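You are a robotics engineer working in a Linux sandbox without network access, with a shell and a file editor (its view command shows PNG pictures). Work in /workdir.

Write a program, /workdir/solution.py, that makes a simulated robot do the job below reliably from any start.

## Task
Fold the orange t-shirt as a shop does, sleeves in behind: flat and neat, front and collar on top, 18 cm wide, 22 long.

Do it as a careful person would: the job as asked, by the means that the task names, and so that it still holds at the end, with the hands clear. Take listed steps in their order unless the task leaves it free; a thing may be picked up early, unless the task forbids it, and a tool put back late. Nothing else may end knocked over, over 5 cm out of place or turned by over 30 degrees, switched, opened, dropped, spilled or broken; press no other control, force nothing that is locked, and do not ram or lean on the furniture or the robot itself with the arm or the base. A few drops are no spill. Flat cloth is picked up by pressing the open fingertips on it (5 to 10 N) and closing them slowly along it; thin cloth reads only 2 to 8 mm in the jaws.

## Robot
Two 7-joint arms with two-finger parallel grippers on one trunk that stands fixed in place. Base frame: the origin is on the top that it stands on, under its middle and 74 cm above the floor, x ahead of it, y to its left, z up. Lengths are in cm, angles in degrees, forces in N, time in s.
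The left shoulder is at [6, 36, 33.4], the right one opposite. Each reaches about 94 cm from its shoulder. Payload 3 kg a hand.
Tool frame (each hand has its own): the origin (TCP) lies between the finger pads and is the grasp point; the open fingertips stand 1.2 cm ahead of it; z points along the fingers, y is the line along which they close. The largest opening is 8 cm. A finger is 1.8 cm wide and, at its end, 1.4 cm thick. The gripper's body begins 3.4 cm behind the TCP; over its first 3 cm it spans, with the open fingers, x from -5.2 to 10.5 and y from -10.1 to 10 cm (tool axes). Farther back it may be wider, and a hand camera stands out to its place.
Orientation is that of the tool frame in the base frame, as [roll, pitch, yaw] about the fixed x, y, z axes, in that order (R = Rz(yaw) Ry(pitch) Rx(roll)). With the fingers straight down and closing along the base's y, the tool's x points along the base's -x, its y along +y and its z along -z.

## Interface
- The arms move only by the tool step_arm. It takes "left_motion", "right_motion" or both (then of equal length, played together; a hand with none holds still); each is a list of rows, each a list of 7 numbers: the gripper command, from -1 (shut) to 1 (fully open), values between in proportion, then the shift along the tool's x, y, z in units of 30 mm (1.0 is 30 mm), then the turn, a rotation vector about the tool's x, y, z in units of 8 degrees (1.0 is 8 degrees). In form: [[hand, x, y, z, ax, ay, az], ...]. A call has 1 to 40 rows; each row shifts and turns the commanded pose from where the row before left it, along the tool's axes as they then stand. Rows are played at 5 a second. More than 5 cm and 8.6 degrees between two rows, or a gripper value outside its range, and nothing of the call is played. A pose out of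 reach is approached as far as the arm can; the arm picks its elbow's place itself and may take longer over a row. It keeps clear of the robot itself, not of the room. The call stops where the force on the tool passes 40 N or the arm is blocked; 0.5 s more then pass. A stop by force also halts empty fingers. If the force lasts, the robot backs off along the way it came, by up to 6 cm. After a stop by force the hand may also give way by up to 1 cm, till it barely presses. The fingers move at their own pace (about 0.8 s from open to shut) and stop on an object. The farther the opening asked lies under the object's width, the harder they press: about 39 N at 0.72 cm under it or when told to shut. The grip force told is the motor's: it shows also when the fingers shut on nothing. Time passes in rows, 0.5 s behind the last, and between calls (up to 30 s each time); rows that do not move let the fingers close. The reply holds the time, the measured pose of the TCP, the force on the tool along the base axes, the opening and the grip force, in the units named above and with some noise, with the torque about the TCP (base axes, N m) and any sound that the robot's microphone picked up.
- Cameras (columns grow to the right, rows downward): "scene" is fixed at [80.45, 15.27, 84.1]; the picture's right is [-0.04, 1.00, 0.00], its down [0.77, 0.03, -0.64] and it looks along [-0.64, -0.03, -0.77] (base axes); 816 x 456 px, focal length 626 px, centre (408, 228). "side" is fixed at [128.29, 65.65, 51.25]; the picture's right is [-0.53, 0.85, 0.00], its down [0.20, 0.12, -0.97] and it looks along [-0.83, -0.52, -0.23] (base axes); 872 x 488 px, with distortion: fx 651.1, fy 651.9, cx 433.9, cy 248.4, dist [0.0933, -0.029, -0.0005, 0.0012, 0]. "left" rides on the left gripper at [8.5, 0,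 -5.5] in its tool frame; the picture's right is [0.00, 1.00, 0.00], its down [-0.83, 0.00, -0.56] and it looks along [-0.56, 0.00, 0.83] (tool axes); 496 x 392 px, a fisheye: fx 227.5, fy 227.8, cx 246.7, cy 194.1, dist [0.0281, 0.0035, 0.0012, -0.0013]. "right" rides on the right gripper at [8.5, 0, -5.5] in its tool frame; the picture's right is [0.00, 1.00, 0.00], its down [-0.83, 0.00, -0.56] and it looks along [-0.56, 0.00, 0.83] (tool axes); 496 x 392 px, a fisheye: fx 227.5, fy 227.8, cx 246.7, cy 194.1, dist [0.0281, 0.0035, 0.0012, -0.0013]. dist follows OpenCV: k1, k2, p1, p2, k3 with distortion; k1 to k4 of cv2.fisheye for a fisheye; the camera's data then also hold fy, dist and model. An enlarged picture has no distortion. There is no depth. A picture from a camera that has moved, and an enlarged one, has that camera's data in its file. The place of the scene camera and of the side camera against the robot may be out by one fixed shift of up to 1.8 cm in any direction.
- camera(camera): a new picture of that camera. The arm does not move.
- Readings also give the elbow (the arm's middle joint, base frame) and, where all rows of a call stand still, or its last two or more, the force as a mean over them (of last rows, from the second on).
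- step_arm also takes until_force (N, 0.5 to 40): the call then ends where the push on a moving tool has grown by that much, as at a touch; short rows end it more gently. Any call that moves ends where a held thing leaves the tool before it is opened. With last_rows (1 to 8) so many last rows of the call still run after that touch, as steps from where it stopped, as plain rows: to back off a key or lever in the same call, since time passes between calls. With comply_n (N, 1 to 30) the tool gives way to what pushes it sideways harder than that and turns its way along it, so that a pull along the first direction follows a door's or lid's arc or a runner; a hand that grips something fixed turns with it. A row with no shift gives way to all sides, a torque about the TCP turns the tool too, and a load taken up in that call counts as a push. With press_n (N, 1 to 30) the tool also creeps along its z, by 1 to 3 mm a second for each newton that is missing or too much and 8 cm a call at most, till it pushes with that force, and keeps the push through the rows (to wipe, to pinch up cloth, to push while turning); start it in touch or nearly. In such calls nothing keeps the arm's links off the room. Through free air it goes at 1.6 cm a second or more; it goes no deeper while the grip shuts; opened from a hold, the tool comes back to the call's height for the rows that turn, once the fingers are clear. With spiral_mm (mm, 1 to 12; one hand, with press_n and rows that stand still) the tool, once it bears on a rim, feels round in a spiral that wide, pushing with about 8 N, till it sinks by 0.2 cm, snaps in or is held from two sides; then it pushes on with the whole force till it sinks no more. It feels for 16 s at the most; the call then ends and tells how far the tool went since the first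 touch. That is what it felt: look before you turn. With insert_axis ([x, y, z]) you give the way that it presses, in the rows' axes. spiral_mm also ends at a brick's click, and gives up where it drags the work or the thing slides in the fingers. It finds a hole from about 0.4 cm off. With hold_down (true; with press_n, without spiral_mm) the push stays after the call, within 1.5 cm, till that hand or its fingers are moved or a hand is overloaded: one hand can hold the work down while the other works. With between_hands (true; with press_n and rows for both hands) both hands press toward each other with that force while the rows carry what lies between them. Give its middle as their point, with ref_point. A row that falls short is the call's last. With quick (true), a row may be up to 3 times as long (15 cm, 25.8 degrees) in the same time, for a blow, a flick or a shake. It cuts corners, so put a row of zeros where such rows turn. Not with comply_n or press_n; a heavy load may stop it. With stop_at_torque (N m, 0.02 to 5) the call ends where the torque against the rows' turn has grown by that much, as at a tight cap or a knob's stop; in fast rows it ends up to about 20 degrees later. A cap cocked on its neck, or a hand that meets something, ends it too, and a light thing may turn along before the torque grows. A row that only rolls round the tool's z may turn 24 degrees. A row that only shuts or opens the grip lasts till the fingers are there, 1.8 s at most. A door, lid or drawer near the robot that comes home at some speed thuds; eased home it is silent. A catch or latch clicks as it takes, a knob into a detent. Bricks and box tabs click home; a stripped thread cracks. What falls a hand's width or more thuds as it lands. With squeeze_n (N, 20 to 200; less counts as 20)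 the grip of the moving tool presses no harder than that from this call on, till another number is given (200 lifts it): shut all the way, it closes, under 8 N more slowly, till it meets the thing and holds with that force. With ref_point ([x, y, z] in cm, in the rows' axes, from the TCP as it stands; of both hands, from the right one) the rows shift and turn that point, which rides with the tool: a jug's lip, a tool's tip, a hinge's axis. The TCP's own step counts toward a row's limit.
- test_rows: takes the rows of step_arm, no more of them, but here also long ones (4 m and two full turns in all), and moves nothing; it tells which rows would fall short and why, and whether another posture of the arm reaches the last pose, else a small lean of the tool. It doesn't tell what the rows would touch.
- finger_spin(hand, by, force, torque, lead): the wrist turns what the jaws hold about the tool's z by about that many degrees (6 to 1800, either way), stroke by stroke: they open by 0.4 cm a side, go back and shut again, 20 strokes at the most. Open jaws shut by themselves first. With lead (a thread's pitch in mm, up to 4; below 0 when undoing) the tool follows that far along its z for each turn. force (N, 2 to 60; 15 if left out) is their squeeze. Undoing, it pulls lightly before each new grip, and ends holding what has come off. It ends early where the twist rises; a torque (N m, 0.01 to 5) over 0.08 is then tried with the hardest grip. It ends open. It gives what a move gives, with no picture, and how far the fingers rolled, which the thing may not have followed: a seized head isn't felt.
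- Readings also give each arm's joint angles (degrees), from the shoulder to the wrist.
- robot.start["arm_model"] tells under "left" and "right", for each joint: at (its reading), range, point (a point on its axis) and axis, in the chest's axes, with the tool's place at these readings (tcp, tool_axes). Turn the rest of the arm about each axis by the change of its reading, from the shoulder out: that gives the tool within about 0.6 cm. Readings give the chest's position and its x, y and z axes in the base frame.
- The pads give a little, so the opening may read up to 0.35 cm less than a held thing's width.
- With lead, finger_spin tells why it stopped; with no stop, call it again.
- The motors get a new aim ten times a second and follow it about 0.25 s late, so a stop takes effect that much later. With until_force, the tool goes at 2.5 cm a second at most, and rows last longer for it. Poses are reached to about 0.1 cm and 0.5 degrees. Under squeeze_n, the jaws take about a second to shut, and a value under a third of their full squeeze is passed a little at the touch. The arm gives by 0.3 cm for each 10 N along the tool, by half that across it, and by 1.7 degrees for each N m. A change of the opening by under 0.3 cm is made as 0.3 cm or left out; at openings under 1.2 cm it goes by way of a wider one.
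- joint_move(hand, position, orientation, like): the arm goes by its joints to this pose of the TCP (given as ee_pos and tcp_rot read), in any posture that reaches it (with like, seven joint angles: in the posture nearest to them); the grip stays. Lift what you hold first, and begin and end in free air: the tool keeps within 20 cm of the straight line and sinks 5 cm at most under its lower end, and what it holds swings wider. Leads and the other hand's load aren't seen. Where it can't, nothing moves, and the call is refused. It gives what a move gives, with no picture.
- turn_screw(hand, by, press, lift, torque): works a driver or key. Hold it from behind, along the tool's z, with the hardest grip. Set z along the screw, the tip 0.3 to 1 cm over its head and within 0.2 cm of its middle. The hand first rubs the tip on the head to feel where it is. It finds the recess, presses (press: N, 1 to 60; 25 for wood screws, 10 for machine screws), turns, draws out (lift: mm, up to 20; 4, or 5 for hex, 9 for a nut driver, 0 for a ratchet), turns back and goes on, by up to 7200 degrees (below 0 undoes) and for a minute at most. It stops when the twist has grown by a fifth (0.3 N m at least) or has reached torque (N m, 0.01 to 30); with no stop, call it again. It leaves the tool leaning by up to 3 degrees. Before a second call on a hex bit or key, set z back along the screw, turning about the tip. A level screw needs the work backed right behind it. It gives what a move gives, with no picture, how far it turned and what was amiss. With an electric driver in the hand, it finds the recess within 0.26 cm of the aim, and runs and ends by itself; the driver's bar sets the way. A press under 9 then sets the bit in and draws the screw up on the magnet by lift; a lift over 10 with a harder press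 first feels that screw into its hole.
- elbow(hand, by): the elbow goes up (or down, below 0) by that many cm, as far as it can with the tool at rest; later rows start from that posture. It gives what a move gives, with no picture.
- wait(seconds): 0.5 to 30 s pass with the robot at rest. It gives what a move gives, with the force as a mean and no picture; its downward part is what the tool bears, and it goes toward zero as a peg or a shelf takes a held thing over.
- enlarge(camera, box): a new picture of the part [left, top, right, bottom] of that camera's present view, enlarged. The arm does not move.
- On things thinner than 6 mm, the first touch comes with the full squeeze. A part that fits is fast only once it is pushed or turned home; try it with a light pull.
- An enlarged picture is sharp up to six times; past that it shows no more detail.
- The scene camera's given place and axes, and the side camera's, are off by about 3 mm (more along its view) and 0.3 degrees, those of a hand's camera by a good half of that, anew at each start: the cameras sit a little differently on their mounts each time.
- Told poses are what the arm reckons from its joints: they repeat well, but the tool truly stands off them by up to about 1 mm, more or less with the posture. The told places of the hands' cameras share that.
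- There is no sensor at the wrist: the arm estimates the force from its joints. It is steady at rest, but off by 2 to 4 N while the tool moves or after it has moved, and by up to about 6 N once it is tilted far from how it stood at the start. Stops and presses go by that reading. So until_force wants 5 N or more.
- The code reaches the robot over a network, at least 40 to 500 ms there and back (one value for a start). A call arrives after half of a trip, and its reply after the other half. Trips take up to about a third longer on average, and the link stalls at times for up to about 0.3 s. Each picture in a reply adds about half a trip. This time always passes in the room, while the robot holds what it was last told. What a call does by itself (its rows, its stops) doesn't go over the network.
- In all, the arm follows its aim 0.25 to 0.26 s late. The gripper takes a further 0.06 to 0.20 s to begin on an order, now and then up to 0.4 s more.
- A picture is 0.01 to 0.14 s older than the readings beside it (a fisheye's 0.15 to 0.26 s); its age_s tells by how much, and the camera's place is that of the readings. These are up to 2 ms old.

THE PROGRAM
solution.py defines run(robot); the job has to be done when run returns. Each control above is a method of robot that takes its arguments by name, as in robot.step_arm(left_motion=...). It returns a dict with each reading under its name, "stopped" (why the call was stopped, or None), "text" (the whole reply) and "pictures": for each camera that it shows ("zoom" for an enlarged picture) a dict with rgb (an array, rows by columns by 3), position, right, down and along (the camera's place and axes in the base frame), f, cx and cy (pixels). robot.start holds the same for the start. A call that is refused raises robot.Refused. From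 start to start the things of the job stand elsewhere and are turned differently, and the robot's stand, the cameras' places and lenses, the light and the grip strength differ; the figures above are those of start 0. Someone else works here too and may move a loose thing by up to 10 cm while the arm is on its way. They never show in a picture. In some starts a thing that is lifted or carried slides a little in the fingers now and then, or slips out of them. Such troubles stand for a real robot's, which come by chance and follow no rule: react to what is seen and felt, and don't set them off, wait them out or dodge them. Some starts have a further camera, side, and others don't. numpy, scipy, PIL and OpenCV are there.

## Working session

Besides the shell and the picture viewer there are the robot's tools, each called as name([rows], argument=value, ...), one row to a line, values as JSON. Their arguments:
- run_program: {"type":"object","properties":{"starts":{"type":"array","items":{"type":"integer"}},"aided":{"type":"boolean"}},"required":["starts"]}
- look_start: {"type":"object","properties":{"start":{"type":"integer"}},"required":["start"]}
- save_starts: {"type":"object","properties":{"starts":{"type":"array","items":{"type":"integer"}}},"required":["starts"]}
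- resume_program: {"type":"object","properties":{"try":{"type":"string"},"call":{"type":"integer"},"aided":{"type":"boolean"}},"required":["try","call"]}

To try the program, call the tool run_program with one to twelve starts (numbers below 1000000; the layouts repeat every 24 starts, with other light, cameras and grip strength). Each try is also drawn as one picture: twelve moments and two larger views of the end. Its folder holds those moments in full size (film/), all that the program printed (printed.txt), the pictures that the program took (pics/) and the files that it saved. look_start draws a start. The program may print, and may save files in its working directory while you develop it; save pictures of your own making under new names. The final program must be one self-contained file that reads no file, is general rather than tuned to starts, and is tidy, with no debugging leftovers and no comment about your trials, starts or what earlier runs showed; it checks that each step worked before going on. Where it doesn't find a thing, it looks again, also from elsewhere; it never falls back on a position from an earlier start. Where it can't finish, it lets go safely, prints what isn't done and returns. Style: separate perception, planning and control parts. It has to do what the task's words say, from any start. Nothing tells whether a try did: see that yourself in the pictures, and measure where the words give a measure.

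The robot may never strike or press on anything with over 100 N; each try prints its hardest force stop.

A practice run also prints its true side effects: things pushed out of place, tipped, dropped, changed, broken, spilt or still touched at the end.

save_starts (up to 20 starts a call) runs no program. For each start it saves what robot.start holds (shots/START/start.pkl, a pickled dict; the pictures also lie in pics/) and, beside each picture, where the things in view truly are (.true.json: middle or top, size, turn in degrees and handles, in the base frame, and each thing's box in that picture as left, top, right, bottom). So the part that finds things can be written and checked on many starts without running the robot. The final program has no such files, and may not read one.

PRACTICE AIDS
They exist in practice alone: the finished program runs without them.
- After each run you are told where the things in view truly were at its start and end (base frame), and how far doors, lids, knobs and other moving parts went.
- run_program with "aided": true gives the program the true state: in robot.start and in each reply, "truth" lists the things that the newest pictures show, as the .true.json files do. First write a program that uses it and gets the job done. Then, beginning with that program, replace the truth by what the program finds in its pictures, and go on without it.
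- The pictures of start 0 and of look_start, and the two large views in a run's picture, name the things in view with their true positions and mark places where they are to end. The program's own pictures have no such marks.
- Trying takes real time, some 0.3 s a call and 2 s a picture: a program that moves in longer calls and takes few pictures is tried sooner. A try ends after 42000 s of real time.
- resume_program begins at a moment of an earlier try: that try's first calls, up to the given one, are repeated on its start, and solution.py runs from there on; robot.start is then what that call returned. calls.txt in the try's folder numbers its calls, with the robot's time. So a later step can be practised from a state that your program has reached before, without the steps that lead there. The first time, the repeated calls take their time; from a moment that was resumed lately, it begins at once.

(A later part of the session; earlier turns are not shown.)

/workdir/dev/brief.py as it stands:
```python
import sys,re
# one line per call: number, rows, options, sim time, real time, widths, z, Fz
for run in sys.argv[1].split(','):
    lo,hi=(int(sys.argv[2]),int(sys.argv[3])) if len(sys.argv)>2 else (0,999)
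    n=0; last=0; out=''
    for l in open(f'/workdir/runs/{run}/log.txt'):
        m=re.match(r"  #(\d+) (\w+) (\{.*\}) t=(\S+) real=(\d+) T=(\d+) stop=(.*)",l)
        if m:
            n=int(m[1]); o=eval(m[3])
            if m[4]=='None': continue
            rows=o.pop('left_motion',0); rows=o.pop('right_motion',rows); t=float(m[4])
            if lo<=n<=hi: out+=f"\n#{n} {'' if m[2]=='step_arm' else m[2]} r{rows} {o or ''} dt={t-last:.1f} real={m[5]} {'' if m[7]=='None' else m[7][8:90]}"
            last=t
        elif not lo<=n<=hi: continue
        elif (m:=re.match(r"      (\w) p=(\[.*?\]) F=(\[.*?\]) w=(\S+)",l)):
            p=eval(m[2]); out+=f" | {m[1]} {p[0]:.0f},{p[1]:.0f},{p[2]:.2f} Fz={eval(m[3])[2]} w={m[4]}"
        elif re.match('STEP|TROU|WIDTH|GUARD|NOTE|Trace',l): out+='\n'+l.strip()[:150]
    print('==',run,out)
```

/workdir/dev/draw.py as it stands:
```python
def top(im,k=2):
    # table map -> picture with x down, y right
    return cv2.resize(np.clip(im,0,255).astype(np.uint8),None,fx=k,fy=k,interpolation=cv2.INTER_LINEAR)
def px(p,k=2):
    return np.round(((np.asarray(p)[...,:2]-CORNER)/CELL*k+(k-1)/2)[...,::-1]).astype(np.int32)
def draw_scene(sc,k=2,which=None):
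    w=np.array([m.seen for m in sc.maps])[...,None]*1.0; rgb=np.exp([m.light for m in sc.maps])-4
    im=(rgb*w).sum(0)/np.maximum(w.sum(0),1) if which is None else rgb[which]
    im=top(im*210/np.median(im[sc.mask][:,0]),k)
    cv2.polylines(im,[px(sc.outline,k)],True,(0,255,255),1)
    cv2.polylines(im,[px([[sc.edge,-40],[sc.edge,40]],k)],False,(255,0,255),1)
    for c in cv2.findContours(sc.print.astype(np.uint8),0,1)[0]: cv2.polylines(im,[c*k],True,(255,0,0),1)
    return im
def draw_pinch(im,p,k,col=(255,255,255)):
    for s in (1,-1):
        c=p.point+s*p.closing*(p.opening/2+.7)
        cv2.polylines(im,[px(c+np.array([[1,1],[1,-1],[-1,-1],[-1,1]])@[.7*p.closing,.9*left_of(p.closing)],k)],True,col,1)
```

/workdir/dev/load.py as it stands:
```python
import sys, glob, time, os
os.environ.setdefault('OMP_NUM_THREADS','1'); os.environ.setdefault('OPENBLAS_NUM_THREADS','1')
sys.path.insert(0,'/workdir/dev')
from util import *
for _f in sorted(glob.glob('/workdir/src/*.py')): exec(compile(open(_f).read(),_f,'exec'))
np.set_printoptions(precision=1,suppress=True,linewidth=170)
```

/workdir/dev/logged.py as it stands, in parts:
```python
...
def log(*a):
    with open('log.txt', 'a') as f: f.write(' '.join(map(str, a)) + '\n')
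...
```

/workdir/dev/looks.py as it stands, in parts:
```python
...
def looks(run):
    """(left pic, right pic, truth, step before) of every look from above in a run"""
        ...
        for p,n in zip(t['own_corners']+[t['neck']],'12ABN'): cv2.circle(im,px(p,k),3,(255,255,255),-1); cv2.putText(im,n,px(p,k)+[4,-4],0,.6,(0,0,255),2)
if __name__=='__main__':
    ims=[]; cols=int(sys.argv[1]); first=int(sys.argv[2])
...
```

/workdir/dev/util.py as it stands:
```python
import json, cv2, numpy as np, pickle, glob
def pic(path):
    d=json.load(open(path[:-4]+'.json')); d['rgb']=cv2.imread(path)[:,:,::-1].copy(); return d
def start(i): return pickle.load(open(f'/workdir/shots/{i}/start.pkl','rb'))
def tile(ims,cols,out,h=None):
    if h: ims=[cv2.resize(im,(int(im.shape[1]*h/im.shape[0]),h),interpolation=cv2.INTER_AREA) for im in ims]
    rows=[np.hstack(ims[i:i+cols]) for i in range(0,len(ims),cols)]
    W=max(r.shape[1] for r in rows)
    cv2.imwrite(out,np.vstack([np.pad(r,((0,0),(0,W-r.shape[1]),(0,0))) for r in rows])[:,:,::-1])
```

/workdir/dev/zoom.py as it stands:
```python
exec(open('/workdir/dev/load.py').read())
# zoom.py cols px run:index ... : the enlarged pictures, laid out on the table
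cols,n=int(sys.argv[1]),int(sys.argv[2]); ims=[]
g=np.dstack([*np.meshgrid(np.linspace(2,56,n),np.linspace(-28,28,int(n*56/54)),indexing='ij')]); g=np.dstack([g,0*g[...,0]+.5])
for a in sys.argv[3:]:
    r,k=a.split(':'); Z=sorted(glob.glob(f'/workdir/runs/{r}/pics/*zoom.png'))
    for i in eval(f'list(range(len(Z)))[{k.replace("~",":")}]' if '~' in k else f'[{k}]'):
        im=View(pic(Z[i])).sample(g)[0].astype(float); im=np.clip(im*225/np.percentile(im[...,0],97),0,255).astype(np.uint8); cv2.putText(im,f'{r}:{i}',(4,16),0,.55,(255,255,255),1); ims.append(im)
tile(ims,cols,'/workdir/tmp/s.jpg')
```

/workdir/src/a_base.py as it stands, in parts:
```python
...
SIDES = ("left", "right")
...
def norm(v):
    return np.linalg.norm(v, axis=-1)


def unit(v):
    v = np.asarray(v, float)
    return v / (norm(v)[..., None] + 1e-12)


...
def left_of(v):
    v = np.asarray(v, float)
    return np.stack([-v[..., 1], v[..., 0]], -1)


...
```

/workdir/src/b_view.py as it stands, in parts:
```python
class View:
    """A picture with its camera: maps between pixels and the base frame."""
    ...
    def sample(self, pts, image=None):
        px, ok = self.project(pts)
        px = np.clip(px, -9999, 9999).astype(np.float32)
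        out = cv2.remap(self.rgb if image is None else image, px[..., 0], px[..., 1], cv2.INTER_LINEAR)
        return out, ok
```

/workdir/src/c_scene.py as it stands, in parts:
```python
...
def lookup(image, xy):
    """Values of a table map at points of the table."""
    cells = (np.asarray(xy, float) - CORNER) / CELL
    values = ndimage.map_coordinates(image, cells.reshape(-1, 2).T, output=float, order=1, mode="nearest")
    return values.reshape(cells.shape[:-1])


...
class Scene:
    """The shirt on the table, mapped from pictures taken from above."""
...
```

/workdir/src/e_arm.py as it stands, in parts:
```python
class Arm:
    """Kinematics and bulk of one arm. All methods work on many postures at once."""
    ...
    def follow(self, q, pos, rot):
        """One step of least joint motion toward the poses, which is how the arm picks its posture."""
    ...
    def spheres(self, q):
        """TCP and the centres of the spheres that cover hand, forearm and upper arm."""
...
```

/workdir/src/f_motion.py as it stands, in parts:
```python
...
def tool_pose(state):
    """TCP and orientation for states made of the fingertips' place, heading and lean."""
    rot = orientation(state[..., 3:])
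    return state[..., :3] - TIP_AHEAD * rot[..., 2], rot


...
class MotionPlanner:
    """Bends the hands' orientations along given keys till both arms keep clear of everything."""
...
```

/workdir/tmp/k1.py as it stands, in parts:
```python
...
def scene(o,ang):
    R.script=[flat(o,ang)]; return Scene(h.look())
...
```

View /workdir/tmp/s.jpg

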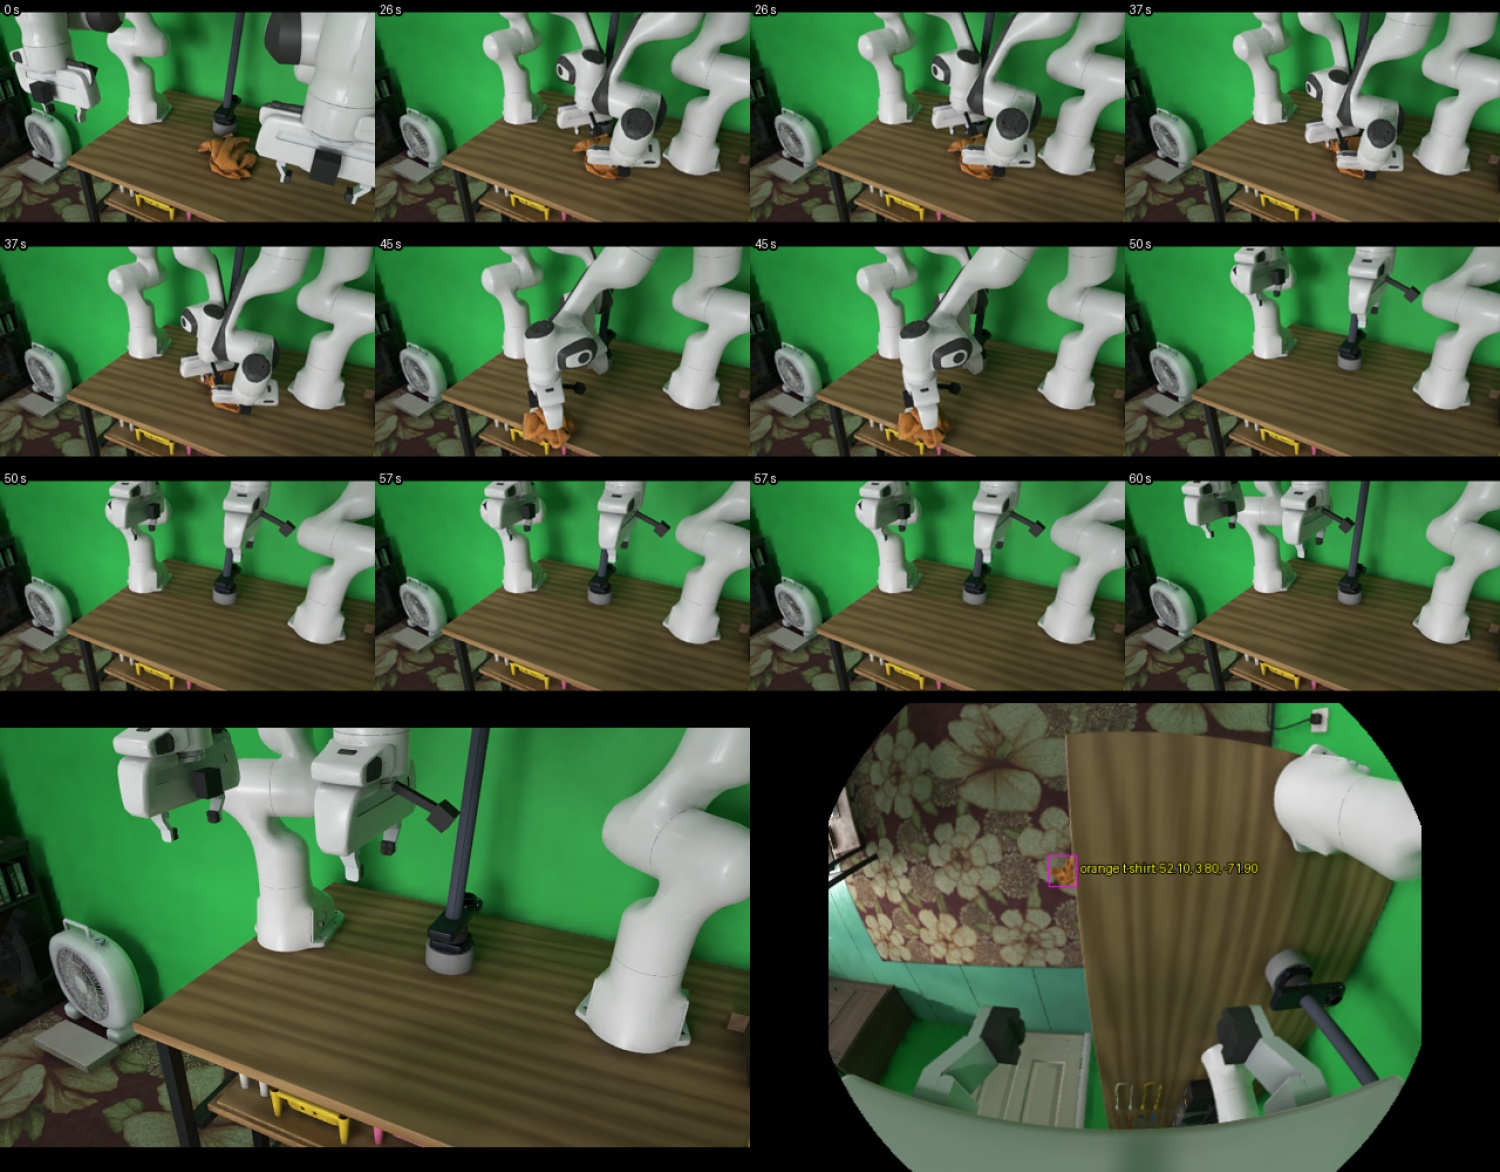

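```bash
cd /workdir
python3 - <<'E'
import re,glob
import numpy as np
rows=[]
for run in sorted(glob.glob('runs/011_*')):
    calls=[]
    for l in open(run+'/log.txt'):
        if m:=re.match(r"  #(\d+) step_arm (\{.*\}) t=(\S+) real=(\d+) T=(\d+) stop=(.*)",l): calls.append(dict(n=int(m[1]),o=eval(m[2]),t=float(m[3]),real=int(m[4]),stop=m[6]!='None',h={}))
        elif (m:=re.match(r"      (\w) p=(\[.*?\]) F=(\[.*?\]) w=(\S+)",l)) and calls: calls[-1]['h'].setdefault(m[1],(eval(m[2]),eval(m[3]),float(m[4])))
    for a,b in zip(calls,calls[1:]):
        for s in b['h']:
            if s in a['h'] and a['h'][s][2]>1.9 and (b['h'][s][2]<1.5 or b['stop']) and a['h'][s][0][2]<4:
                rows.append((len(b['h']),b['t']-a['t'],b['real'],a['h'][s][0][2],a['h'][s][1][2],a['h'][s][2],b['h'][s][2],b['stop'],b['h'][s][0][2]-a['h'][s][0][2],b['n']))
R=np.array(rows); np.set_printoptions(precision=2,suppress=True,linewidth=150)
for k in (1,2): print(k,'dt',np.percentile(R[R[:,0]==k,1],[5,25,50,75,95]),'real',np.percentile(R[R[:,0]==k,2],[5,25,50,75,95]))
print('z',np.percentile(R[:,3],[5,25,50,75,95]),'F',np.percentile(R[:,4],[5,25,50,75,95]))
for lo,hi in ((-9,3),(3,6),(6,9),(9,12),(12,40)):
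    m=(R[:,4]>=lo)&(R[:,4]<hi)&(R[:,9]>20); print(lo,hi,m.sum(),'miss',(R[m,6]<.1).mean().round(2),'w',np.percentile(R[m,6],[25,50,75]),'stop',R[m,7].sum(),'dt',np.percentile(R[m,1],[25,50,75]))
print(R[R[:,7]>0])
E
grep -m3 "text" runs/00[4-7]*/log.txt | cut -c1-500 | head -4; sed -n 10,14p runs/011_start30/calls.txt | cut -c1-400
```

```text
1 dt [1.6  2.1  2.4  6.05 6.23] real [ 27.9  33.   53.   84.  120.9]
2 dt [1.75 3.4  6.05 6.2  6.53] real [ 33.    88.   133.   205.   694.25]
z [1.49 1.59 1.69 1.79 2.16] F [ 3.37  5.75  7.3   9.3  12.46]
-9 3 8 miss 0.0 w [0.23 0.29 0.38] stop 0.0 dt [2.2  4.2  6.23]
3 6 47 miss 0.06 w [0.25 0.32 0.4 ] stop 5.0 dt [2.4  6.   6.15]
6 9 87 miss 0.03 w [0.27 0.36 0.43] stop 3.0 dt [5.9 6.  6.2]
9 12 38 miss 0.05 w [0.26 0.33 0.4 ] stop 2.0 dt [2.53 6.05 6.2 ]
12 40 11 miss 0.09 w [0.23 0.29 0.31] stop 2.0 dt [4.65 6.2  6.5 ]
[[  2.     0.8   10.     1.65   4.4    2.83   0.75   1.    -0.03  75.  ]
 [  2.     0.8   10.     1.68   5.4    2.83   0.47   1.     0.03  75.  ]
 [  2.     2.6   41.     1.71   5.5    2.78   0.31   1.     0.02 236.  ]
 [  2.     2.6   41.     1.8    6.2    2.76   0.     1.     0.04 236.  ]
 [  2.     0.7   11.     1.54   8.6    2.2    2.2    1.     0.04  83.  ]
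 [  2.     0.7   11.     1.53  18.     2.23   2.23   1.     0.13  83.  ]
 [  2.     1.8   40.     1.81  10.9    2.8    0.42   1.     0.1   91.  ]
 [  2.     1.8   40.     1.59   3.8    2.83   0.31   1.     0.11  91.  ]
 [  2.     3.4   59.     1.58  14.1    2.83   0.31   1.     0.03  66.  ]
 [  2.     3.4   59.     1.62   4.     2.83   0.42   1.     0.    66.  ]
 [  2.     1.2   21.     1.64   6.8    2.77   0.21   1.     0.1  158.  ]
 [  2.     1.2   21.     1.65   9.3    2.86   0.21   1.     0.02 158.  ]]
runs/007_start0/log.txt:      text clock: 18.5 | left_ee_pos: [16.13, -9.88, 1.77] | left_tcp_rot: [180.0, 0.0, 112.4] | left_wrist_force: [0.4, -1.1, 1.3] | left_mean force: [0.32, -0.02, 0.06] | left_wrist_torque: [0.1, 0.1, 0.04] | left_grip_width: 4.99 | left_grasp_force: 0.0 | left_joint angles: [57.8, 27.9, 15.0, 139.3, -27.4, 15.2, 30.1] | left_elbow: [15.79, 16.39, 57.61] | right_ee_pos: [40.02, -32.98, 41.27] | right_tcp_rot: [-179.6, 0.1, -90.
runs/007_start0/log.txt:      text clock: 24.5 | left_ee_pos: [16.13, -9.93, 1.61] | left_tcp_rot: [-179.9, -0.2, 112.5] | left_wrist_force: [-0.3, -0.2, 7.2] | left_wrist_torque: [0.16, -0.15, -0.04] | left_grip_width: 0.74 | left_grasp_force: 21.2 | left_joint angles: [57.7, 28.3, 15.1, 138.9, -27.2, 15.5, 29.9] | left_elbow: [15.89, 16.3, 57.51] | right_ee_pos: [40.02, -32.98, 41.27] | right_tcp_rot: [-179.6, 0.1, -90.0] | right_wrist_force: [0.0, 0.
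runs/007_start0/log.txt:      text clock: 49.8 | left_ee_pos: [34.65, 13.87, 1.89] | left_tcp_rot: [179.9, -8.5, 87.8] | left_wrist_force: [0.2, 0.6, 0.4] | left_mean force: [-0.01, 0.12, 0.38] | left_wrist_torque: [0.04, -0.03, 0.08] | left_grip_width: 4.99 | left_grasp_force: 0.0 | left_joint angles: [34.5, 18.5, -0.2, 155.0, -33.7, 13.0, -24.7] | left_elbow: [20.7, 25.9, 60.71] | right_ee_pos: [31.18, -20.55, 1.85] | right_tcp_rot: [179.9, -16.4, -84
runs/007_start1/log.txt:      text clock: 16.8 | left_ee_pos: [14.79, -12.25, 2.44] | left_tcp_rot: [179.9, 0.1, 65.4] | left_wrist_force: [0.1, -0.7, 2.7] | left_mean force: [-0.87, -1.07, 1.88] | left_wrist_torque: [-0.13, -0.08, 0.23] | left_grip_width: 4.99 | left_grasp_force: 0.0 | left_joint angles: [62.8, 28.2, 13.5, 136.2, -21.7, 17.3, -19.1] | left_elbow: [14.41, 15.61, 57.51] | right_ee_pos: [40.04, -33.02, 41.23] | right_tcp_rot: [-179.9, 0.4
10 29.3 s step_arm
11 30.1 s step_arm
12 36.6 s step_arm
13 40.6 s step_arm
14 41.5 s step_arm
```

```bash
cd /workdir && cat dev/mock.py tmp/m4.py dev/sub.py; grep TRUTH runs/008_start1/log.txt | cut -c1-420 | tail -3; sed -n 36,46p runs/008_start1/calls.txt; python3 dev/looks.py 3 0 008_start1; ls runs/009_start1 runs/010_start2; cat runs/009_start1/printed.txt | head
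```

```text
exec(open('/workdir/dev/load.py').read())
HALF=[tuple(p) for p in HALF_SHIRT[1:]]
TPL=np.array(HALF+[(-u,v) for u,v in HALF[::-1]],float)
def flat(o,ang,down=True):
    up=toward(ang); ac=left_of(up)*(1 if down else -1); P=lambda p:np.array(o)+np.array(p)[...,:1]*ac+np.array(p)[...,1:]*up
    return P(TPL),P([(-15,0),(15,0),(24.5,29.8),(-24.5,29.8),(0,37.)])
def heap(c):
    a=np.arange(0,360,30); return c+toward(a)*np.array([9,12,8,9,9,8,11,8,9,13,8,9])[:,None], c+np.array([[2,6],[-7,3],[-9,0],[9,5],[-2,-10.]])
def real_heap(i):
    t=json.load(open(f'/workdir/shots/{i}/pics/000_scene.true.json'))['things']; t=[x for x in t if 'shirt' in x['name']][0]
    P=np.array(t['own_corners']+[t['neck']])[:,:2]; Q=np.array([[20.6,6.0],[11.8,3.4],[9.0,0.4],[27.0,3.9],[16.3,-10.1]]); a,b=Q-Q.mean(0),P-P.mean(0)
    e=unit([(a*b).sum(),(a[:,0]*b[:,1]-a[:,1]*b[:,0]).sum()]); return (np.load('/workdir/dev/heap.npy')-Q.mean(0))@[e,left_of(e)]+P.mean(0),P
def folded(o,ang,lo,hi):
    pts,k=flat(o,ang); ac=left_of(toward(ang)); ac=ac*np.sign(ac[0]); u=(pts-o)@ac
    return pts+np.outer(np.clip(u,lo,hi)-u,ac),k
def strip():
    return np.array([[31,-23],[38,-12],[36,10],[31,25],[27,10],[22,-12.]]),np.array([[33,0],[31,-22],[28,-18],[31,24],[30,3.]])
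class Mock:
    class Refused(Exception): pass
    def __init__(s,i,script):
        s.start=start(i); s.script=script; s.k=0; s.t=0
        s.arms={k:Arm(k,s.start['arm_model'][k],np.array(s.start['chest position'])) for k in SIDES}
        s.q={k:np.radians([s.start[k+'_joint angles']]) for k in SIDES}; s.w={k:8 for k in SIDES}; s.held=0; s.stretch=3
    def pose(s,k):
        p,R,_,_=s.arms[k].forward(s.q[k]); return p[0],R[0]
    def reply(s):
        o={'clock':round(s.t,1),'stopped':None,'text':f'held {s.held:.0f}'}
        for k in SIDES:
            p,R=s.pose(k); o[k+'_ee_pos']=p.round(2).tolist(); o[k+'_tcp_rot']=Rot.from_matrix(R).as_euler('xyz',degrees=True).tolist()
            o[k+'_joint angles']=np.degrees(s.q[k][0]).tolist(); o[k+'_grip_width']=max(s.w[k],0.35); o[k+'_wrist_force']=[0,0,float(max(0,1.6-p[2])*30)]
        t=np.c_[s.script[min(s.k,len(s.script)-1)][1],np.zeros(5)].tolist()
        o['truth']=[{'name':'shirt','own_corners':t[:4],'neck':t[4]}]
        return o
    def step_arm(s,until_force=None,press_n=None,squeeze_n=None,quick=False,**m):
        rel=False
        for k in SIDES:
            rows=m.get(k+'_motion')
            if not rows: continue
            assert len(rows)<=40
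            if until_force: rows=rows[:s.stretch]
            p,R=s.pose(k)
            for r in np.array(rows):
                if norm(r[1:4])*3>(15 if quick else 5) or norm(r[4:])*8>8.6: raise s.Refused(f'long row {r}')
                p=p+R@r[1:4]*3; R=R@turn(np.radians(r[4:]*8))
                if press_n: p=p+R[:,2]*(p[2]-1.5)
                for _ in range(3): s.q[k]=s.arms[k].follow(s.q[k],p[None],R[None])
                w=(r[0]+1)*4; rel|=s.w[k]==0 and w>0; s.w[k]=w
            n=len(rows)
        s.t+=n*.2+.7; s.k+=rel; s.held+=(n*.2+.7)*(min(s.w.values())==0)
        return {**s.reply(),'stopped':until_force and 'force'}
    def joint_move(s,hand,position,orientation,like):
        s.q[hand]=np.radians([like]); return s.reply()
    def camera(s,camera):
        if camera not in SIDES: return {}
        p,R=s.pose(camera); d=dict(s.start['pictures'][camera])
        d.update(position=p+R@[8.5,0,-5.5],right=R@[0,1,0],down=R@unit([-.83,0,-.56]),along=R@unit([-.56,0,.83]))
        v=View(d); g=np.stack(np.meshgrid(np.arange(496),np.arange(392)),-1); xy=np.clip(v.on_level(g,0.5)[...,:2],-500,500)
        m=np.zeros(GRID.shape[:2],np.uint8); cv2.fillPoly(m,[((s.script[min(s.k,len(s.script)-1)][0]-CORNER)/CELL)[:,::-1].astype(np.int32)],1)
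        d['rgb']=np.where(lookup(m,xy)[...,None]>.5,[190,110,45],[150,125,85]).astype(np.uint8)
        return {'pictures':{camera:d},'truth':s.reply()['truth']}
    def elbow(s,hand,by):
        p,R=s.pose(hand)
        for i in range(40): s.q[hand]=s.arms[hand].follow(s.q[hand]*np.where(np.arange(7)==2,.8 if i<35 else 1,1),p[None],R[None])
        return s.reply()
    def enlarge(s,**k): return {}
exec(open('/workdir/dev/mock.py').read()); os.chdir('/workdir/tmp'); open('log.txt','w')
exec(open('/workdir/solution.py').read()); T0=time.time()
i=int(sys.argv[1]); k=real_heap(i)[1]; ac=lambda *a:(folded(*a)[0],k)
M=Mock(i,[real_heap(i),(np.array([[16,23],[47,23],[45,-8],[17,-10.]]),k),ac((31,-23),90,-99,99),ac((33,-23),90,-99,9),ac((33,-23),90,-9,9),(np.array([[24,2],[42,2],[42,24],[24,24.]]),k)]); M.stretch=8
run(M)
def sub(p,*pairs):
    s=open(p).read()
    for a,b in pairs:
        assert a in s,(p,a)
        s=s.replace(a,b)
    open(p,'w').write(s)
def cut(p,a,b,new):
    s=open(p).read(); i=s.index(a); j=s.index(b,i) if b else len(s); open(p,'w').write(s[:i]+new+s[j:])
TRUTH 24 {"name": "orange t-shirt", "centre": [34.8, 13.6, 0.8], "corners": [[48.5, 27.1, 1.0], [16.8, 25.9, 1.1], [16.4, -2.5, 0.8], [46.4, -7.1, 1.3]], "top_z": 3.8, "own_corners": [[16.4, -2.5, 0.8], [46.1, -7.0, 0.2], [50.7, 8.2, 0.1], [19.4, 23.0, 1.2]], "lies_open": 0.68, "neck": [43.8, 22.6, 0.2]}
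TRUTH 28 {"name": "orange t-shirt", "centre": [34.8, 13.6, 0.8], "corners": [[48.5, 27.1, 1.0], [16.8, 25.9, 1.1], [16.4, -2.5, 0.8], [46.4, -7.1, 1.3]], "top_z": 3.8, "own_corners": [[16.4, -2.5, 0.8], [46.1, -7.0, 0.2], [50.7, 8.2, 0.1], [19.4, 23.0, 1.2]], "lies_open": 0.68, "neck": [43.8, 22.6, 0.2]}
TRUTH 42 {"name": "orange t-shirt", "centre": [32.4, -0.7, 0.4], "corners": [[47.8, 18.3, 1.9], [17.5, 18.5, 0.5], [9.7, -10.1, 0.1], [55.7, -12.3, 0.9]], "top_z": 2.7, "own_corners": [[17.3, 16.2, 1.8], [46.7, 16.0, 1.8], [55.7, -12.3, 0.9], [9.7, -10.1, 0.1]], "lies_open": 0.87, "neck": [32.1, -20.4, 0.2]}
36 99.1 s camera
37 100.7 s step_arm
38 102.2 s step_arm
39 105.9 s step_arm
40 107.9 s joint_move
41 108.2 s camera
42 108.8 s camera
43 109.4 s enlarge
44 117.4 s step_arm
runs/009_start1:
calls.txt
film
film.png
printed.txt
solution.py

runs/010_start2:
calls.txt
film
film.png
printed.txt
solution.py
1798755083.7986631
1798755097.548843
```

View /workdir/tmp/s.jpg

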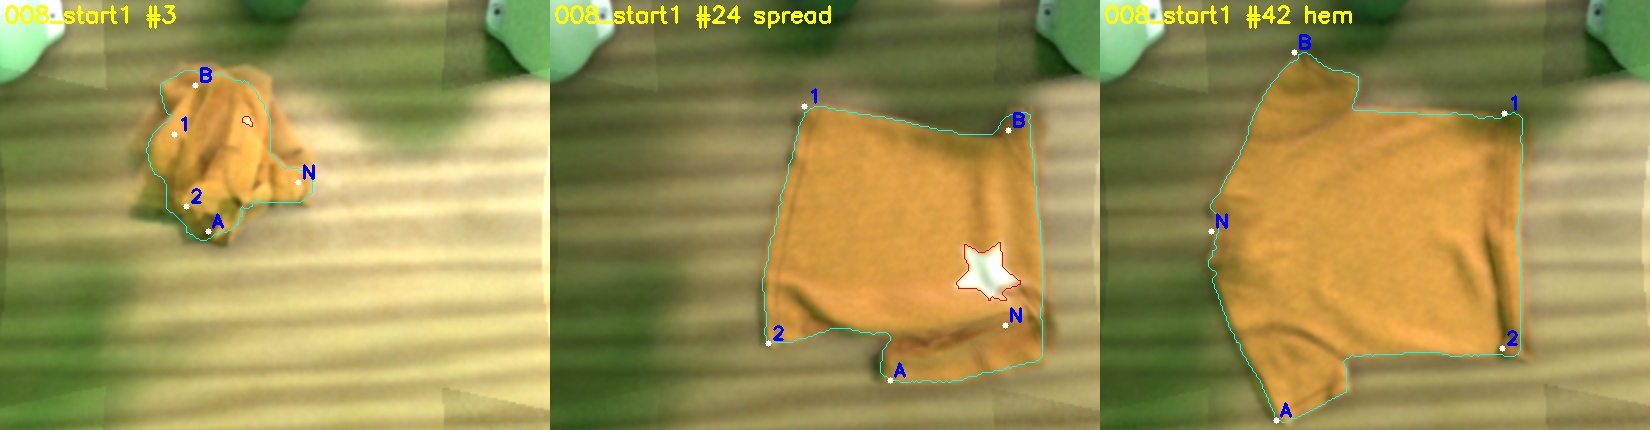

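```bash
cd /workdir && cat > tmp/cache.py <<'E'
# caches (scene, zoom view, truth, name) for the looks of run 011
exec(open('/workdir/dev/looks.py').read().split("if __name__")[0])
out=[]
for r in sorted(glob.glob('/workdir/runs/011_*')):
    for k,z in enumerate(sorted(glob.glob(f'{r}/pics/*zoom.png'))):
        n=int(z.split('/')[-1][:3]); L=[x for x in looks(r) if int(x[1].split('/')[-1][:3])==n-1]
        if L and L[0][2]: out.append((f'{r[-2:]}:{k}',L[0][0],L[0][1],z,np.array(L[0][2]['own_corners']+[L[0][2]['neck']]),L[0][2]['lies_open']))
pickle.dump(out,open('/workdir/tmp/l011.pkl','wb')); print(len(out))
E
python3 tmp/cache.py; cat > tmp/h1.py <<'E'
exec(open('/workdir/dev/load.py').read())
def rim(sc,step=.25):
    o=np.vstack([sc.outline,sc.outline[:1]]); o=ndimage.gaussian_filter1d(sc.outline,1.2,axis=0,mode='wrap'); o=np.vstack([o,o[:1]])
    s=np.r_[0,np.cumsum(norm(np.diff(o,axis=0)))]; t=np.arange(0,s[-1],step)
    return np.column_stack([np.interp(t,s,c) for c in o.T])
def hemmed(sc,v):
    o=rim(sc); n=unit(left_of(ndimage.gaussian_filter1d(o,3,axis=0,order=1,mode='wrap')))
    n*=np.sign(lookup(sc.depth,o+n).mean())
    d=np.arange(-2.5,4.5,.07); N=len(o)
    up=lambda a:ndimage.zoom(a,(2,1),order=1,mode='grid-wrap',grid_mode=True)
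    P=up(ndimage.gaussian_filter1d(o,3,axis=0,mode='wrap'))[:,None]+d[:,None]*up(n)[:,None]
    rgb=v.sample(np.dstack([P,0*P[...,0]+.5]),v.rgb.astype(np.float32))[0]; L=np.log(rgb+4)
    w=ndimage.gaussian_filter(L[...,0]-L[...,2],(2,1),mode='wrap'); lo,hi=np.median(w[:,5:20]),np.median(w[:,50:80])
    cloth=w>(lo+hi)/2; e=np.argmin(np.cumsum(cloth[:,:60]-.5,1),1); e=ndimage.gaussian_filter1d(e.astype(float),2,mode='wrap')
    g=np.log(rgb[...,:2].sum(-1)+8); k=np.arange(0,36)
    g=ndimage.map_coordinates(g,[np.arange(2*N)[:,None]+0*k,e[:,None]+k],order=1,mode='nearest')
    g=ndimage.gaussian_filter(g,(3,.7),mode=('wrap','nearest')); r=np.minimum(g[:,:-8],g[:,8:])-g[:,4:-4]
    r=ndimage.gaussian_filter1d(np.clip(ndimage.maximum_filter1d(r,3,axis=1),-.01,.06),6,axis=0,mode='wrap')
    return o,r[::2]
if __name__=='__main__':
    D=pickle.load(open('/workdir/tmp/l011.pkl','rb')); ims=[]; prof=[]
    for name,a,b,z,T,op in D:
        if name not in sys.argv[1:]: continue
        sc=Scene([View(pic(a)),View(pic(b))]); v=View(pic(z)); o,r=hemmed(sc,v); s=r[:,12:22].max(1); prof.append(np.percentile(r,92,axis=0))
        n=390; g=np.dstack([*np.meshgrid(np.linspace(2,56,n),np.linspace(-27,27,n),indexing='ij')]); g=np.dstack([g,0*g[...,0]+.5])
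        im=v.sample(g)[0].astype(float); im=np.clip(im*225/np.percentile(im[...,0],97),0,255).astype(np.uint8); px=lambda p:((p[...,:2]-[2,-27])*n/54)[...,::-1].astype(int)
        for p,x in zip(px(o),s): cv2.circle(im,p,1,(255,0,0) if x>.035 else (255,255,0) if x>.022 else (0,0,0),-1)
        for p,nm in zip(px(T),'12ABN'): cv2.putText(im,nm,p+[-4,4],0,.5,(0,0,255),2)
        cv2.putText(im,name,(4,16),0,.55,(255,255,255),1); ims.append(im)
    tile(ims,4,'/workdir/tmp/s.jpg'); print((np.mean(prof,0)*1000).round())
E
python3 tmp/h1.py 25:1 25:3 25:4 25:5 29:1 32:1 32:2 34:1 36:2 26:2 27:2 24:3
```

```text
108
[ 1.  4.  4.  3.  4.  3.  3.  4.  5.  6.  7. 11. 16. 22. 26. 32. 32. 31. 29. 27. 22. 21. 18. 15. 13. 13. 12.  7.]
```

View /workdir/tmp/s.jpg

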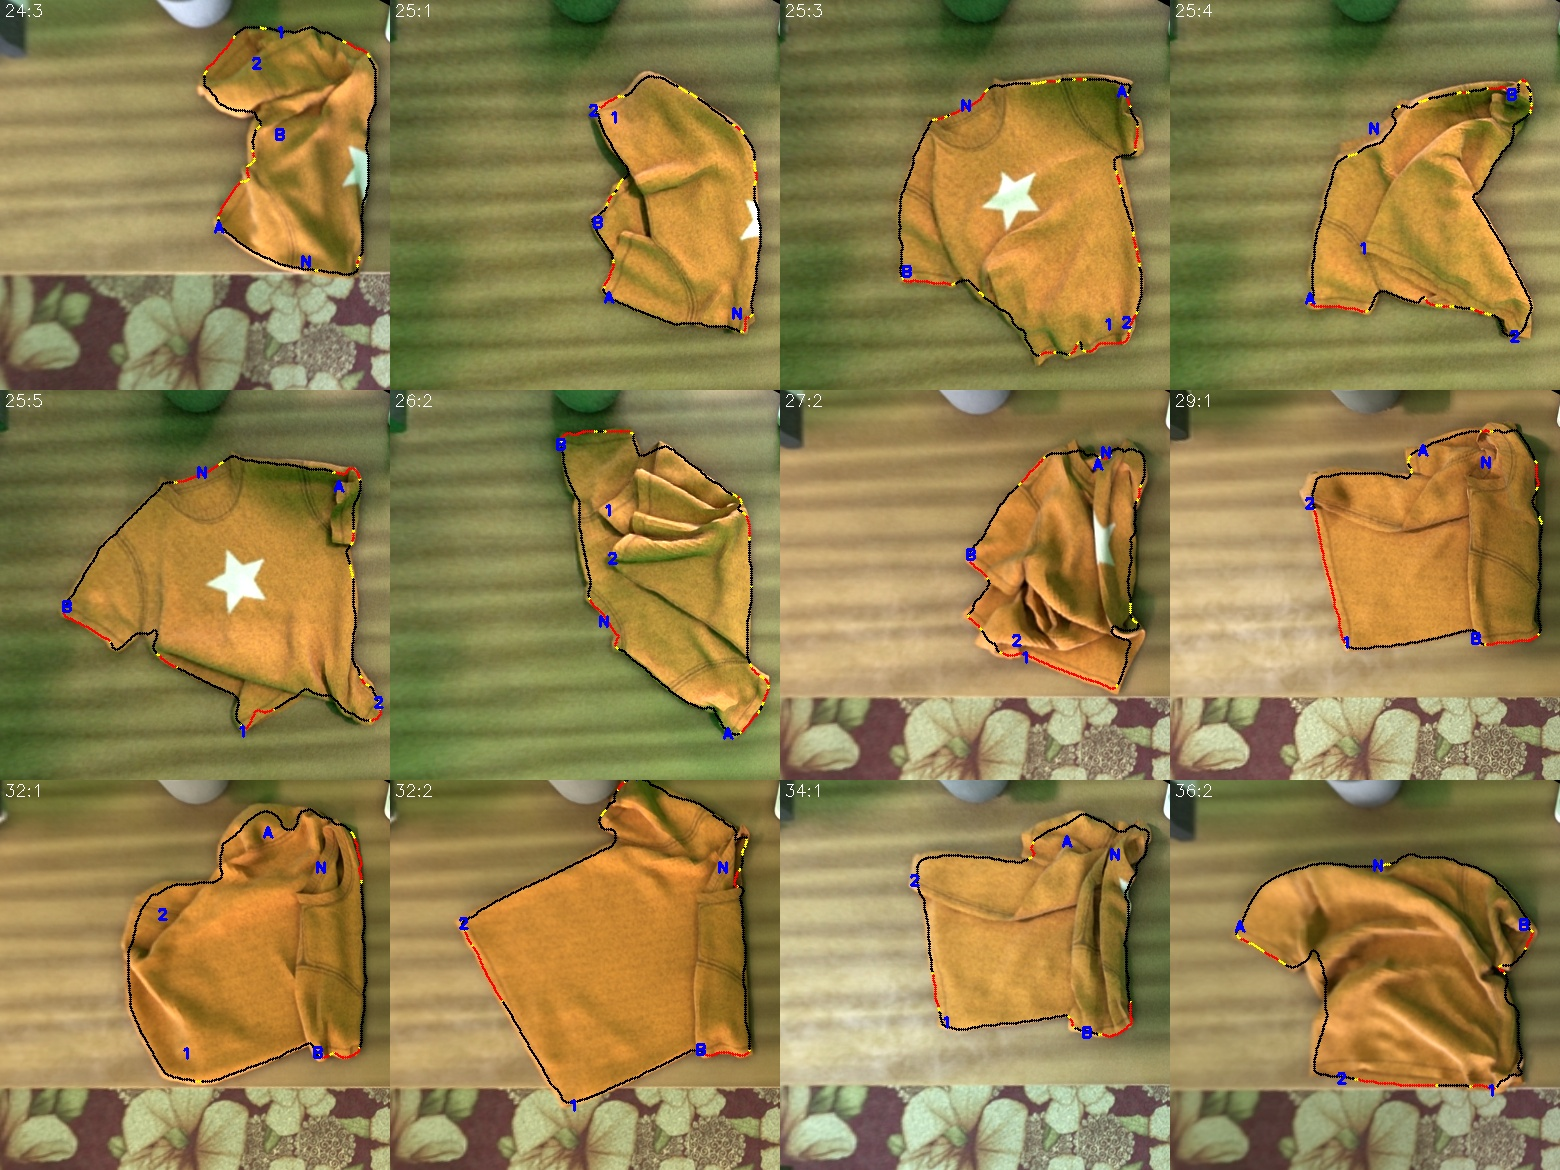

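```bash
cd /workdir
python3 dev/brief.py 011_start24 244 270 | cut -c1-200; grep "^reach" runs/011_start24/log.txt | tail -3 | cut -c1-420; python3 dev/brief.py 011_start28 22 27 | cut -c1-220; grep "^reach" runs/011_start28/log.txt | sed -n 3p | cut -c1-520;  python3 dev/zoom.py 3 400 011_start24:11,12,13; python3 -c "
import cv2,glob,numpy as np
a=cv2.imread('tmp/s.jpg'); b=cv2.imread(sorted(glob.glob('runs/011_start24/pics/*scene.png'))[-1]); b=b[56:,200:600]; cv2.imwrite('tmp/s.jpg',np.hstack([a,b]))"
```

```text
== 011_start24 
STEP fold 14
STEP fold 14
#245  r9  dt=20.0 real=33  | l 12,7,9.40 Fz=-0.2 w=3.35 | r 40,-33,41.26 Fz=-2.5 w=8.01
#247  r4  dt=1.5 real=8  | l 13,9,1.61 Fz=10.0 w=3.35
#248  r3  dt=2.3 real=31  | l 13,9,2.44 Fz=-0.6 w=0.26
#249  r33  dt=8.0 real=105  | l 61,6,2.73 Fz=0.2 w=0.26 | r 40,-33,41.26 Fz=-2.5 w=8.01
#251  r1  dt=1.2 real=17  | l 61,6,2.74 Fz=0.5 w=2.96
#252  r2  dt=1.0 real=15  | l 57,5,6.41 Fz=0.6 w=2.96 | r 40,-33,41.26 Fz=-2.7 w=8.01
#253  r12  dt=3.0 real=14  | l 33,15,36.09 Fz=-1.6 w=7.96 | r 33,-15,36.12 Fz=-0.9 w=8.01
#258  r4  dt=2.9 real=5  | l 37,29,36.17 Fz=0.4 w=7.96 | r 37,-1,36.25 Fz=-0.4 w=8.01
#261  r5  dt=2.6 real=4  | l 33,15,36.13 Fz=0.5 w=7.96 | r 33,-15,36.24 Fz=-1.3 w=8.01
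#262  r4  dt=1.4 real=3  | l 37,1,36.20 Fz=-0.4 w=7.96 | r 37,-29,36.22 Fz=-1.6 w=8.01
Traceback (most recent call last):
reach [array([ 16.5, -22.5]), array([10. ,  6.2])] 8s (('left', 'right'), 45, 0.21, [(array([13.7, 10.1]), 46, 38, 2.8), (array([ 16.5, -22.8]), 121, 6, 2.8)], [array([ 16.5,   8.5,   7.8, -29.2,  20.4, -11.4,  23.5,   9.5,   2. , -48.2,  33.9,  -1.7]), array([ 20.5, -20. ,   6.8,  34.9,  30.8,  21.5,  22.3, -21.9,   2. ,  24.3,  39.3,   1.7])])
reach [array([ 15. , -21.5]), array([9.8, 6.2])] 7s None
reach [array([9.8, 6.2])] 10s (('left',), 105, 0.93, [(array([12.3,  8.4]), 133, 35, 3.4)], [array([  11.9,    6.8,    8.3, -106.6,   -3.3,  -11.2,   62.2,    6.4,    2. , -148.5,  -50.1,  -14.5])])
== 011_start28 
NOTE laid None None
STEP hang 2
STEP hang 2
#23  r12  dt=13.4 real=25 in row 12 (right hand): the force on the tool passed its limit at 40 N (the readin | l 29,9,10.89 Fz=-0.1 w=4.0 | r 20,-9,12.86 Fz=1.0 w=4.0
TROUBLE step 2 failed: stopped in row 12 (right hand): the force on the tool passed its limit at 40 N (the readings are from after the stop); the comm
#24  r11  dt=3.0 real=8  | l 33,15,36.36 Fz=-1.8 w=8.0 | r 33,-15,36.22 Fz=0.8 w=8.0
NOTE laid None None
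STEP hang 3
STEP hang 3
STEP hang 3
STEP hang 3
STEP hang 3
Traceback (most recent call last):
reach [array([24. ,  7.8]), array([15.8, -6. ])] 6s (('left', 'right'), 64, 0.49, [(array([24. ,  7.8]), -135, 6, 4.0), (array([15.8, -6. ]), 77, 5, 4.0)], [array([  29. ,    6.3,    6.6,  -16.6,   38.9,  -11.6,   38.6,  -21. ,    1.5, -102.5,    1.3,   -9.4]), array([ 17.3,  -6.5,   8.3, 161.9,  10.9,  -3.6,  11.6, -21. ,   1.5, 103.8,   7.6,  40. ])])
```

View /workdir/tmp/s.jpg

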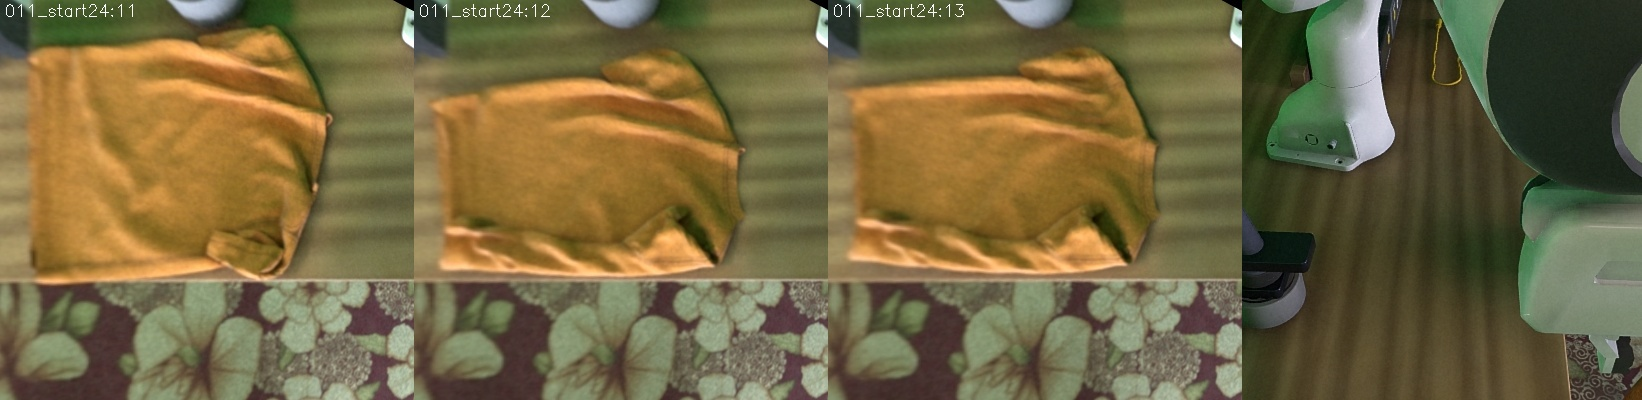

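```bash
cd /workdir && cat dev/why.py; grep -A2 "#23 " runs/011_start28/log.txt | cut -c1-420; python3 - <<'E'
exec(open('/workdir/dev/load.py').read())
import re
st=start(4); arms={k:Arm(k,st['arm_model'][k],np.array(st['chest position'])) for k in SIDES}
L=open('/workdir/runs/011_start28/log.txt').read().split('#23 ')[1].split('\n')[1:3]
S={'left':[29,6.3,6.6,-16.6,38.9,-11.6],'right':[17.3,-6.5,8.3,161.9,10.9,-3.6]}; C=[]
for s,l in zip(SIDES,L):
    q=np.radians([eval(l.split('q=')[1])]); p,R=tool_pose(np.array(S[s]))
    for i in range(5): q=arms[s].follow(q,p[None],R[None])
    C.append(arms[s].spheres(q)[1][0]); print(np.degrees(q))
    F=MotionPlanner.FIXED; g=norm(C[-1][:-2,None]-F[:,:3])-Arm.RADII[:-2,None]-F[:,3]; print('fixed',g.min(),np.unravel_index(g.argmin(),g.shape))
g=norm(C[0][:,None]-C[1])-Arm.RADII[:,None]-Arm.RADII
for k in np.argsort(g.ravel())[:6]: i,j=np.unravel_index(k,g.shape); print(i,j,g[i,j].round(1),C[0][i],C[1][j])
E
ls runs/011_start28/film; python3 -c "
import cv2,glob,numpy as np
f=sorted(glob.glob('runs/011_start28/film/*')); f=[x for x in f if '77s' in x][:1]; cv2.imwrite('tmp/s.jpg',cv2.imread(f[0]))"
```

```text
def why(mp,joints,states,m):
    out=[]; balls={}
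    path=np.array([np.vstack([states[s],m.states[s]]) for s in SIDES])
    dense=np.concatenate([np.linspace(path[:,i],path[:,i+1],9)[1:] for i in range(path.shape[1]-1)])
    for j,s in enumerate(SIDES):
        arm=mp.arms[s]; q=joints[s][None]; Q=[]; P,R=tool_pose(dense[:,j])
        for p,r in zip(P,R): q=arm.follow(arm.follow(q,p[None],r[None]),p[None],r[None]); Q.append(q[0])
        Q=np.array(Q); tcp,c=arm.spheres(Q); balls[s]=c
        for name,b in dict(fixed=1-(mp._gaps(c[:,:-2],mp.FIXED[None,:,:3],mp.FIXED[:,3])-Arm.RADII[:-2])/2,wall=1-(np.minimum(c[...,0]-mp.WALLS[0],mp.WALLS[1]-c[...,0])-Arm.RADII)/2,table=1-(c[...,2]-Arm.RADII+.5)/2,swivel=(np.abs(np.sin(Q[:,1:2])*np.sin(Q[:,2:3]))-.3)/.4,ik=norm(tcp-P)[:,None]-.3,joint=1-np.minimum(Q-mp.EASY[:,0],mp.EASY[:,1]-Q)/mp.JOINT_MARGIN).items():
            t,k=np.unravel_index(b.argmax(),b.shape)
            if b.max()>.8: out.append(f'{s[0]}.{name}[{k}]={b.max():.1f}@{(t+1)/8-1:.1f}')
    b=1-(mp._gaps(balls['left'],balls['right'],Arm.RADII)-Arm.RADII)/2; t,k=np.unravel_index(b.argmax(),b.shape)
    if b.max()>.8: out.append(f'arms[{k}]={b.max():.1f}@{(t+1)/8-1:.1f}')
    return ' '.join(out)
_plan=MotionPlanner.plan
def plan_dbg(self,joints,states,keys,**k):
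    m=_plan(self,joints,states,keys,**k)
    if not m.safe: log('   unsafe',len(keys['left']),round(m.breach,1),[int(keys[s][min(1,len(keys[s])-1)].heading) for s in SIDES],why(self,joints,states,m))
    return m
MotionPlanner.plan=plan_dbg
  #23 step_arm {'left_motion': 12, 'right_motion': 12} t=77.0 real=25 T=2141 stop=stopped in row 12 (right hand): the force on the tool passed its limit at 40 N (the readings are from after the stop); the commanded pose is now the measured one
      l p=[28.96, 8.93, 10.89] F=[-2.9, 1.2, -0.1] w=4.0 q=[32, 10, 11, 142, 15, 60, 8]
      r p=[19.94, -8.52, 12.86] F=[-0.1, -0.7, 1.0] w=4.0 q=[68, -14, -8, 170, 20, 28, -111]
[[ 33.   21.5  10.8 133.5  15.4  63.1  16.1]]
fixed 16.72123347545171 (np.int64(17), np.int64(15))
[[  78.6   -4.    -9.   168.3   34.5   19.4 -125.3]]
fixed 3.404731521665795 (np.int64(13), np.int64(19))
7 3 2.8 [27.5  6.7 18.7] [21.7  0.3 18.3]
2 7 2.9 [33.4 -3.2 14.7] [27.3 -9.8 14.5]
0 7 3.1 [30.9 -2.4 11.7] [27.3 -9.8 14.5]
14 12 4.2 [33.6 -0.1 30.1] [22.4 -8.2 35. ]
7 1 4.2 [27.5  6.7 18.7] [21.   0.5 14.9]
14 11 4.3 [33.6 -0.1 30.1] [21.3 -7.8 29.1]
00_0s.png
01_29s.png
02_29s.png
03_34s.png
04_41s.png
05_46s.png
06_46s.png
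07_55s.png
08_62s.png
09_77s.png
10_77s.png
11_81s.png
```

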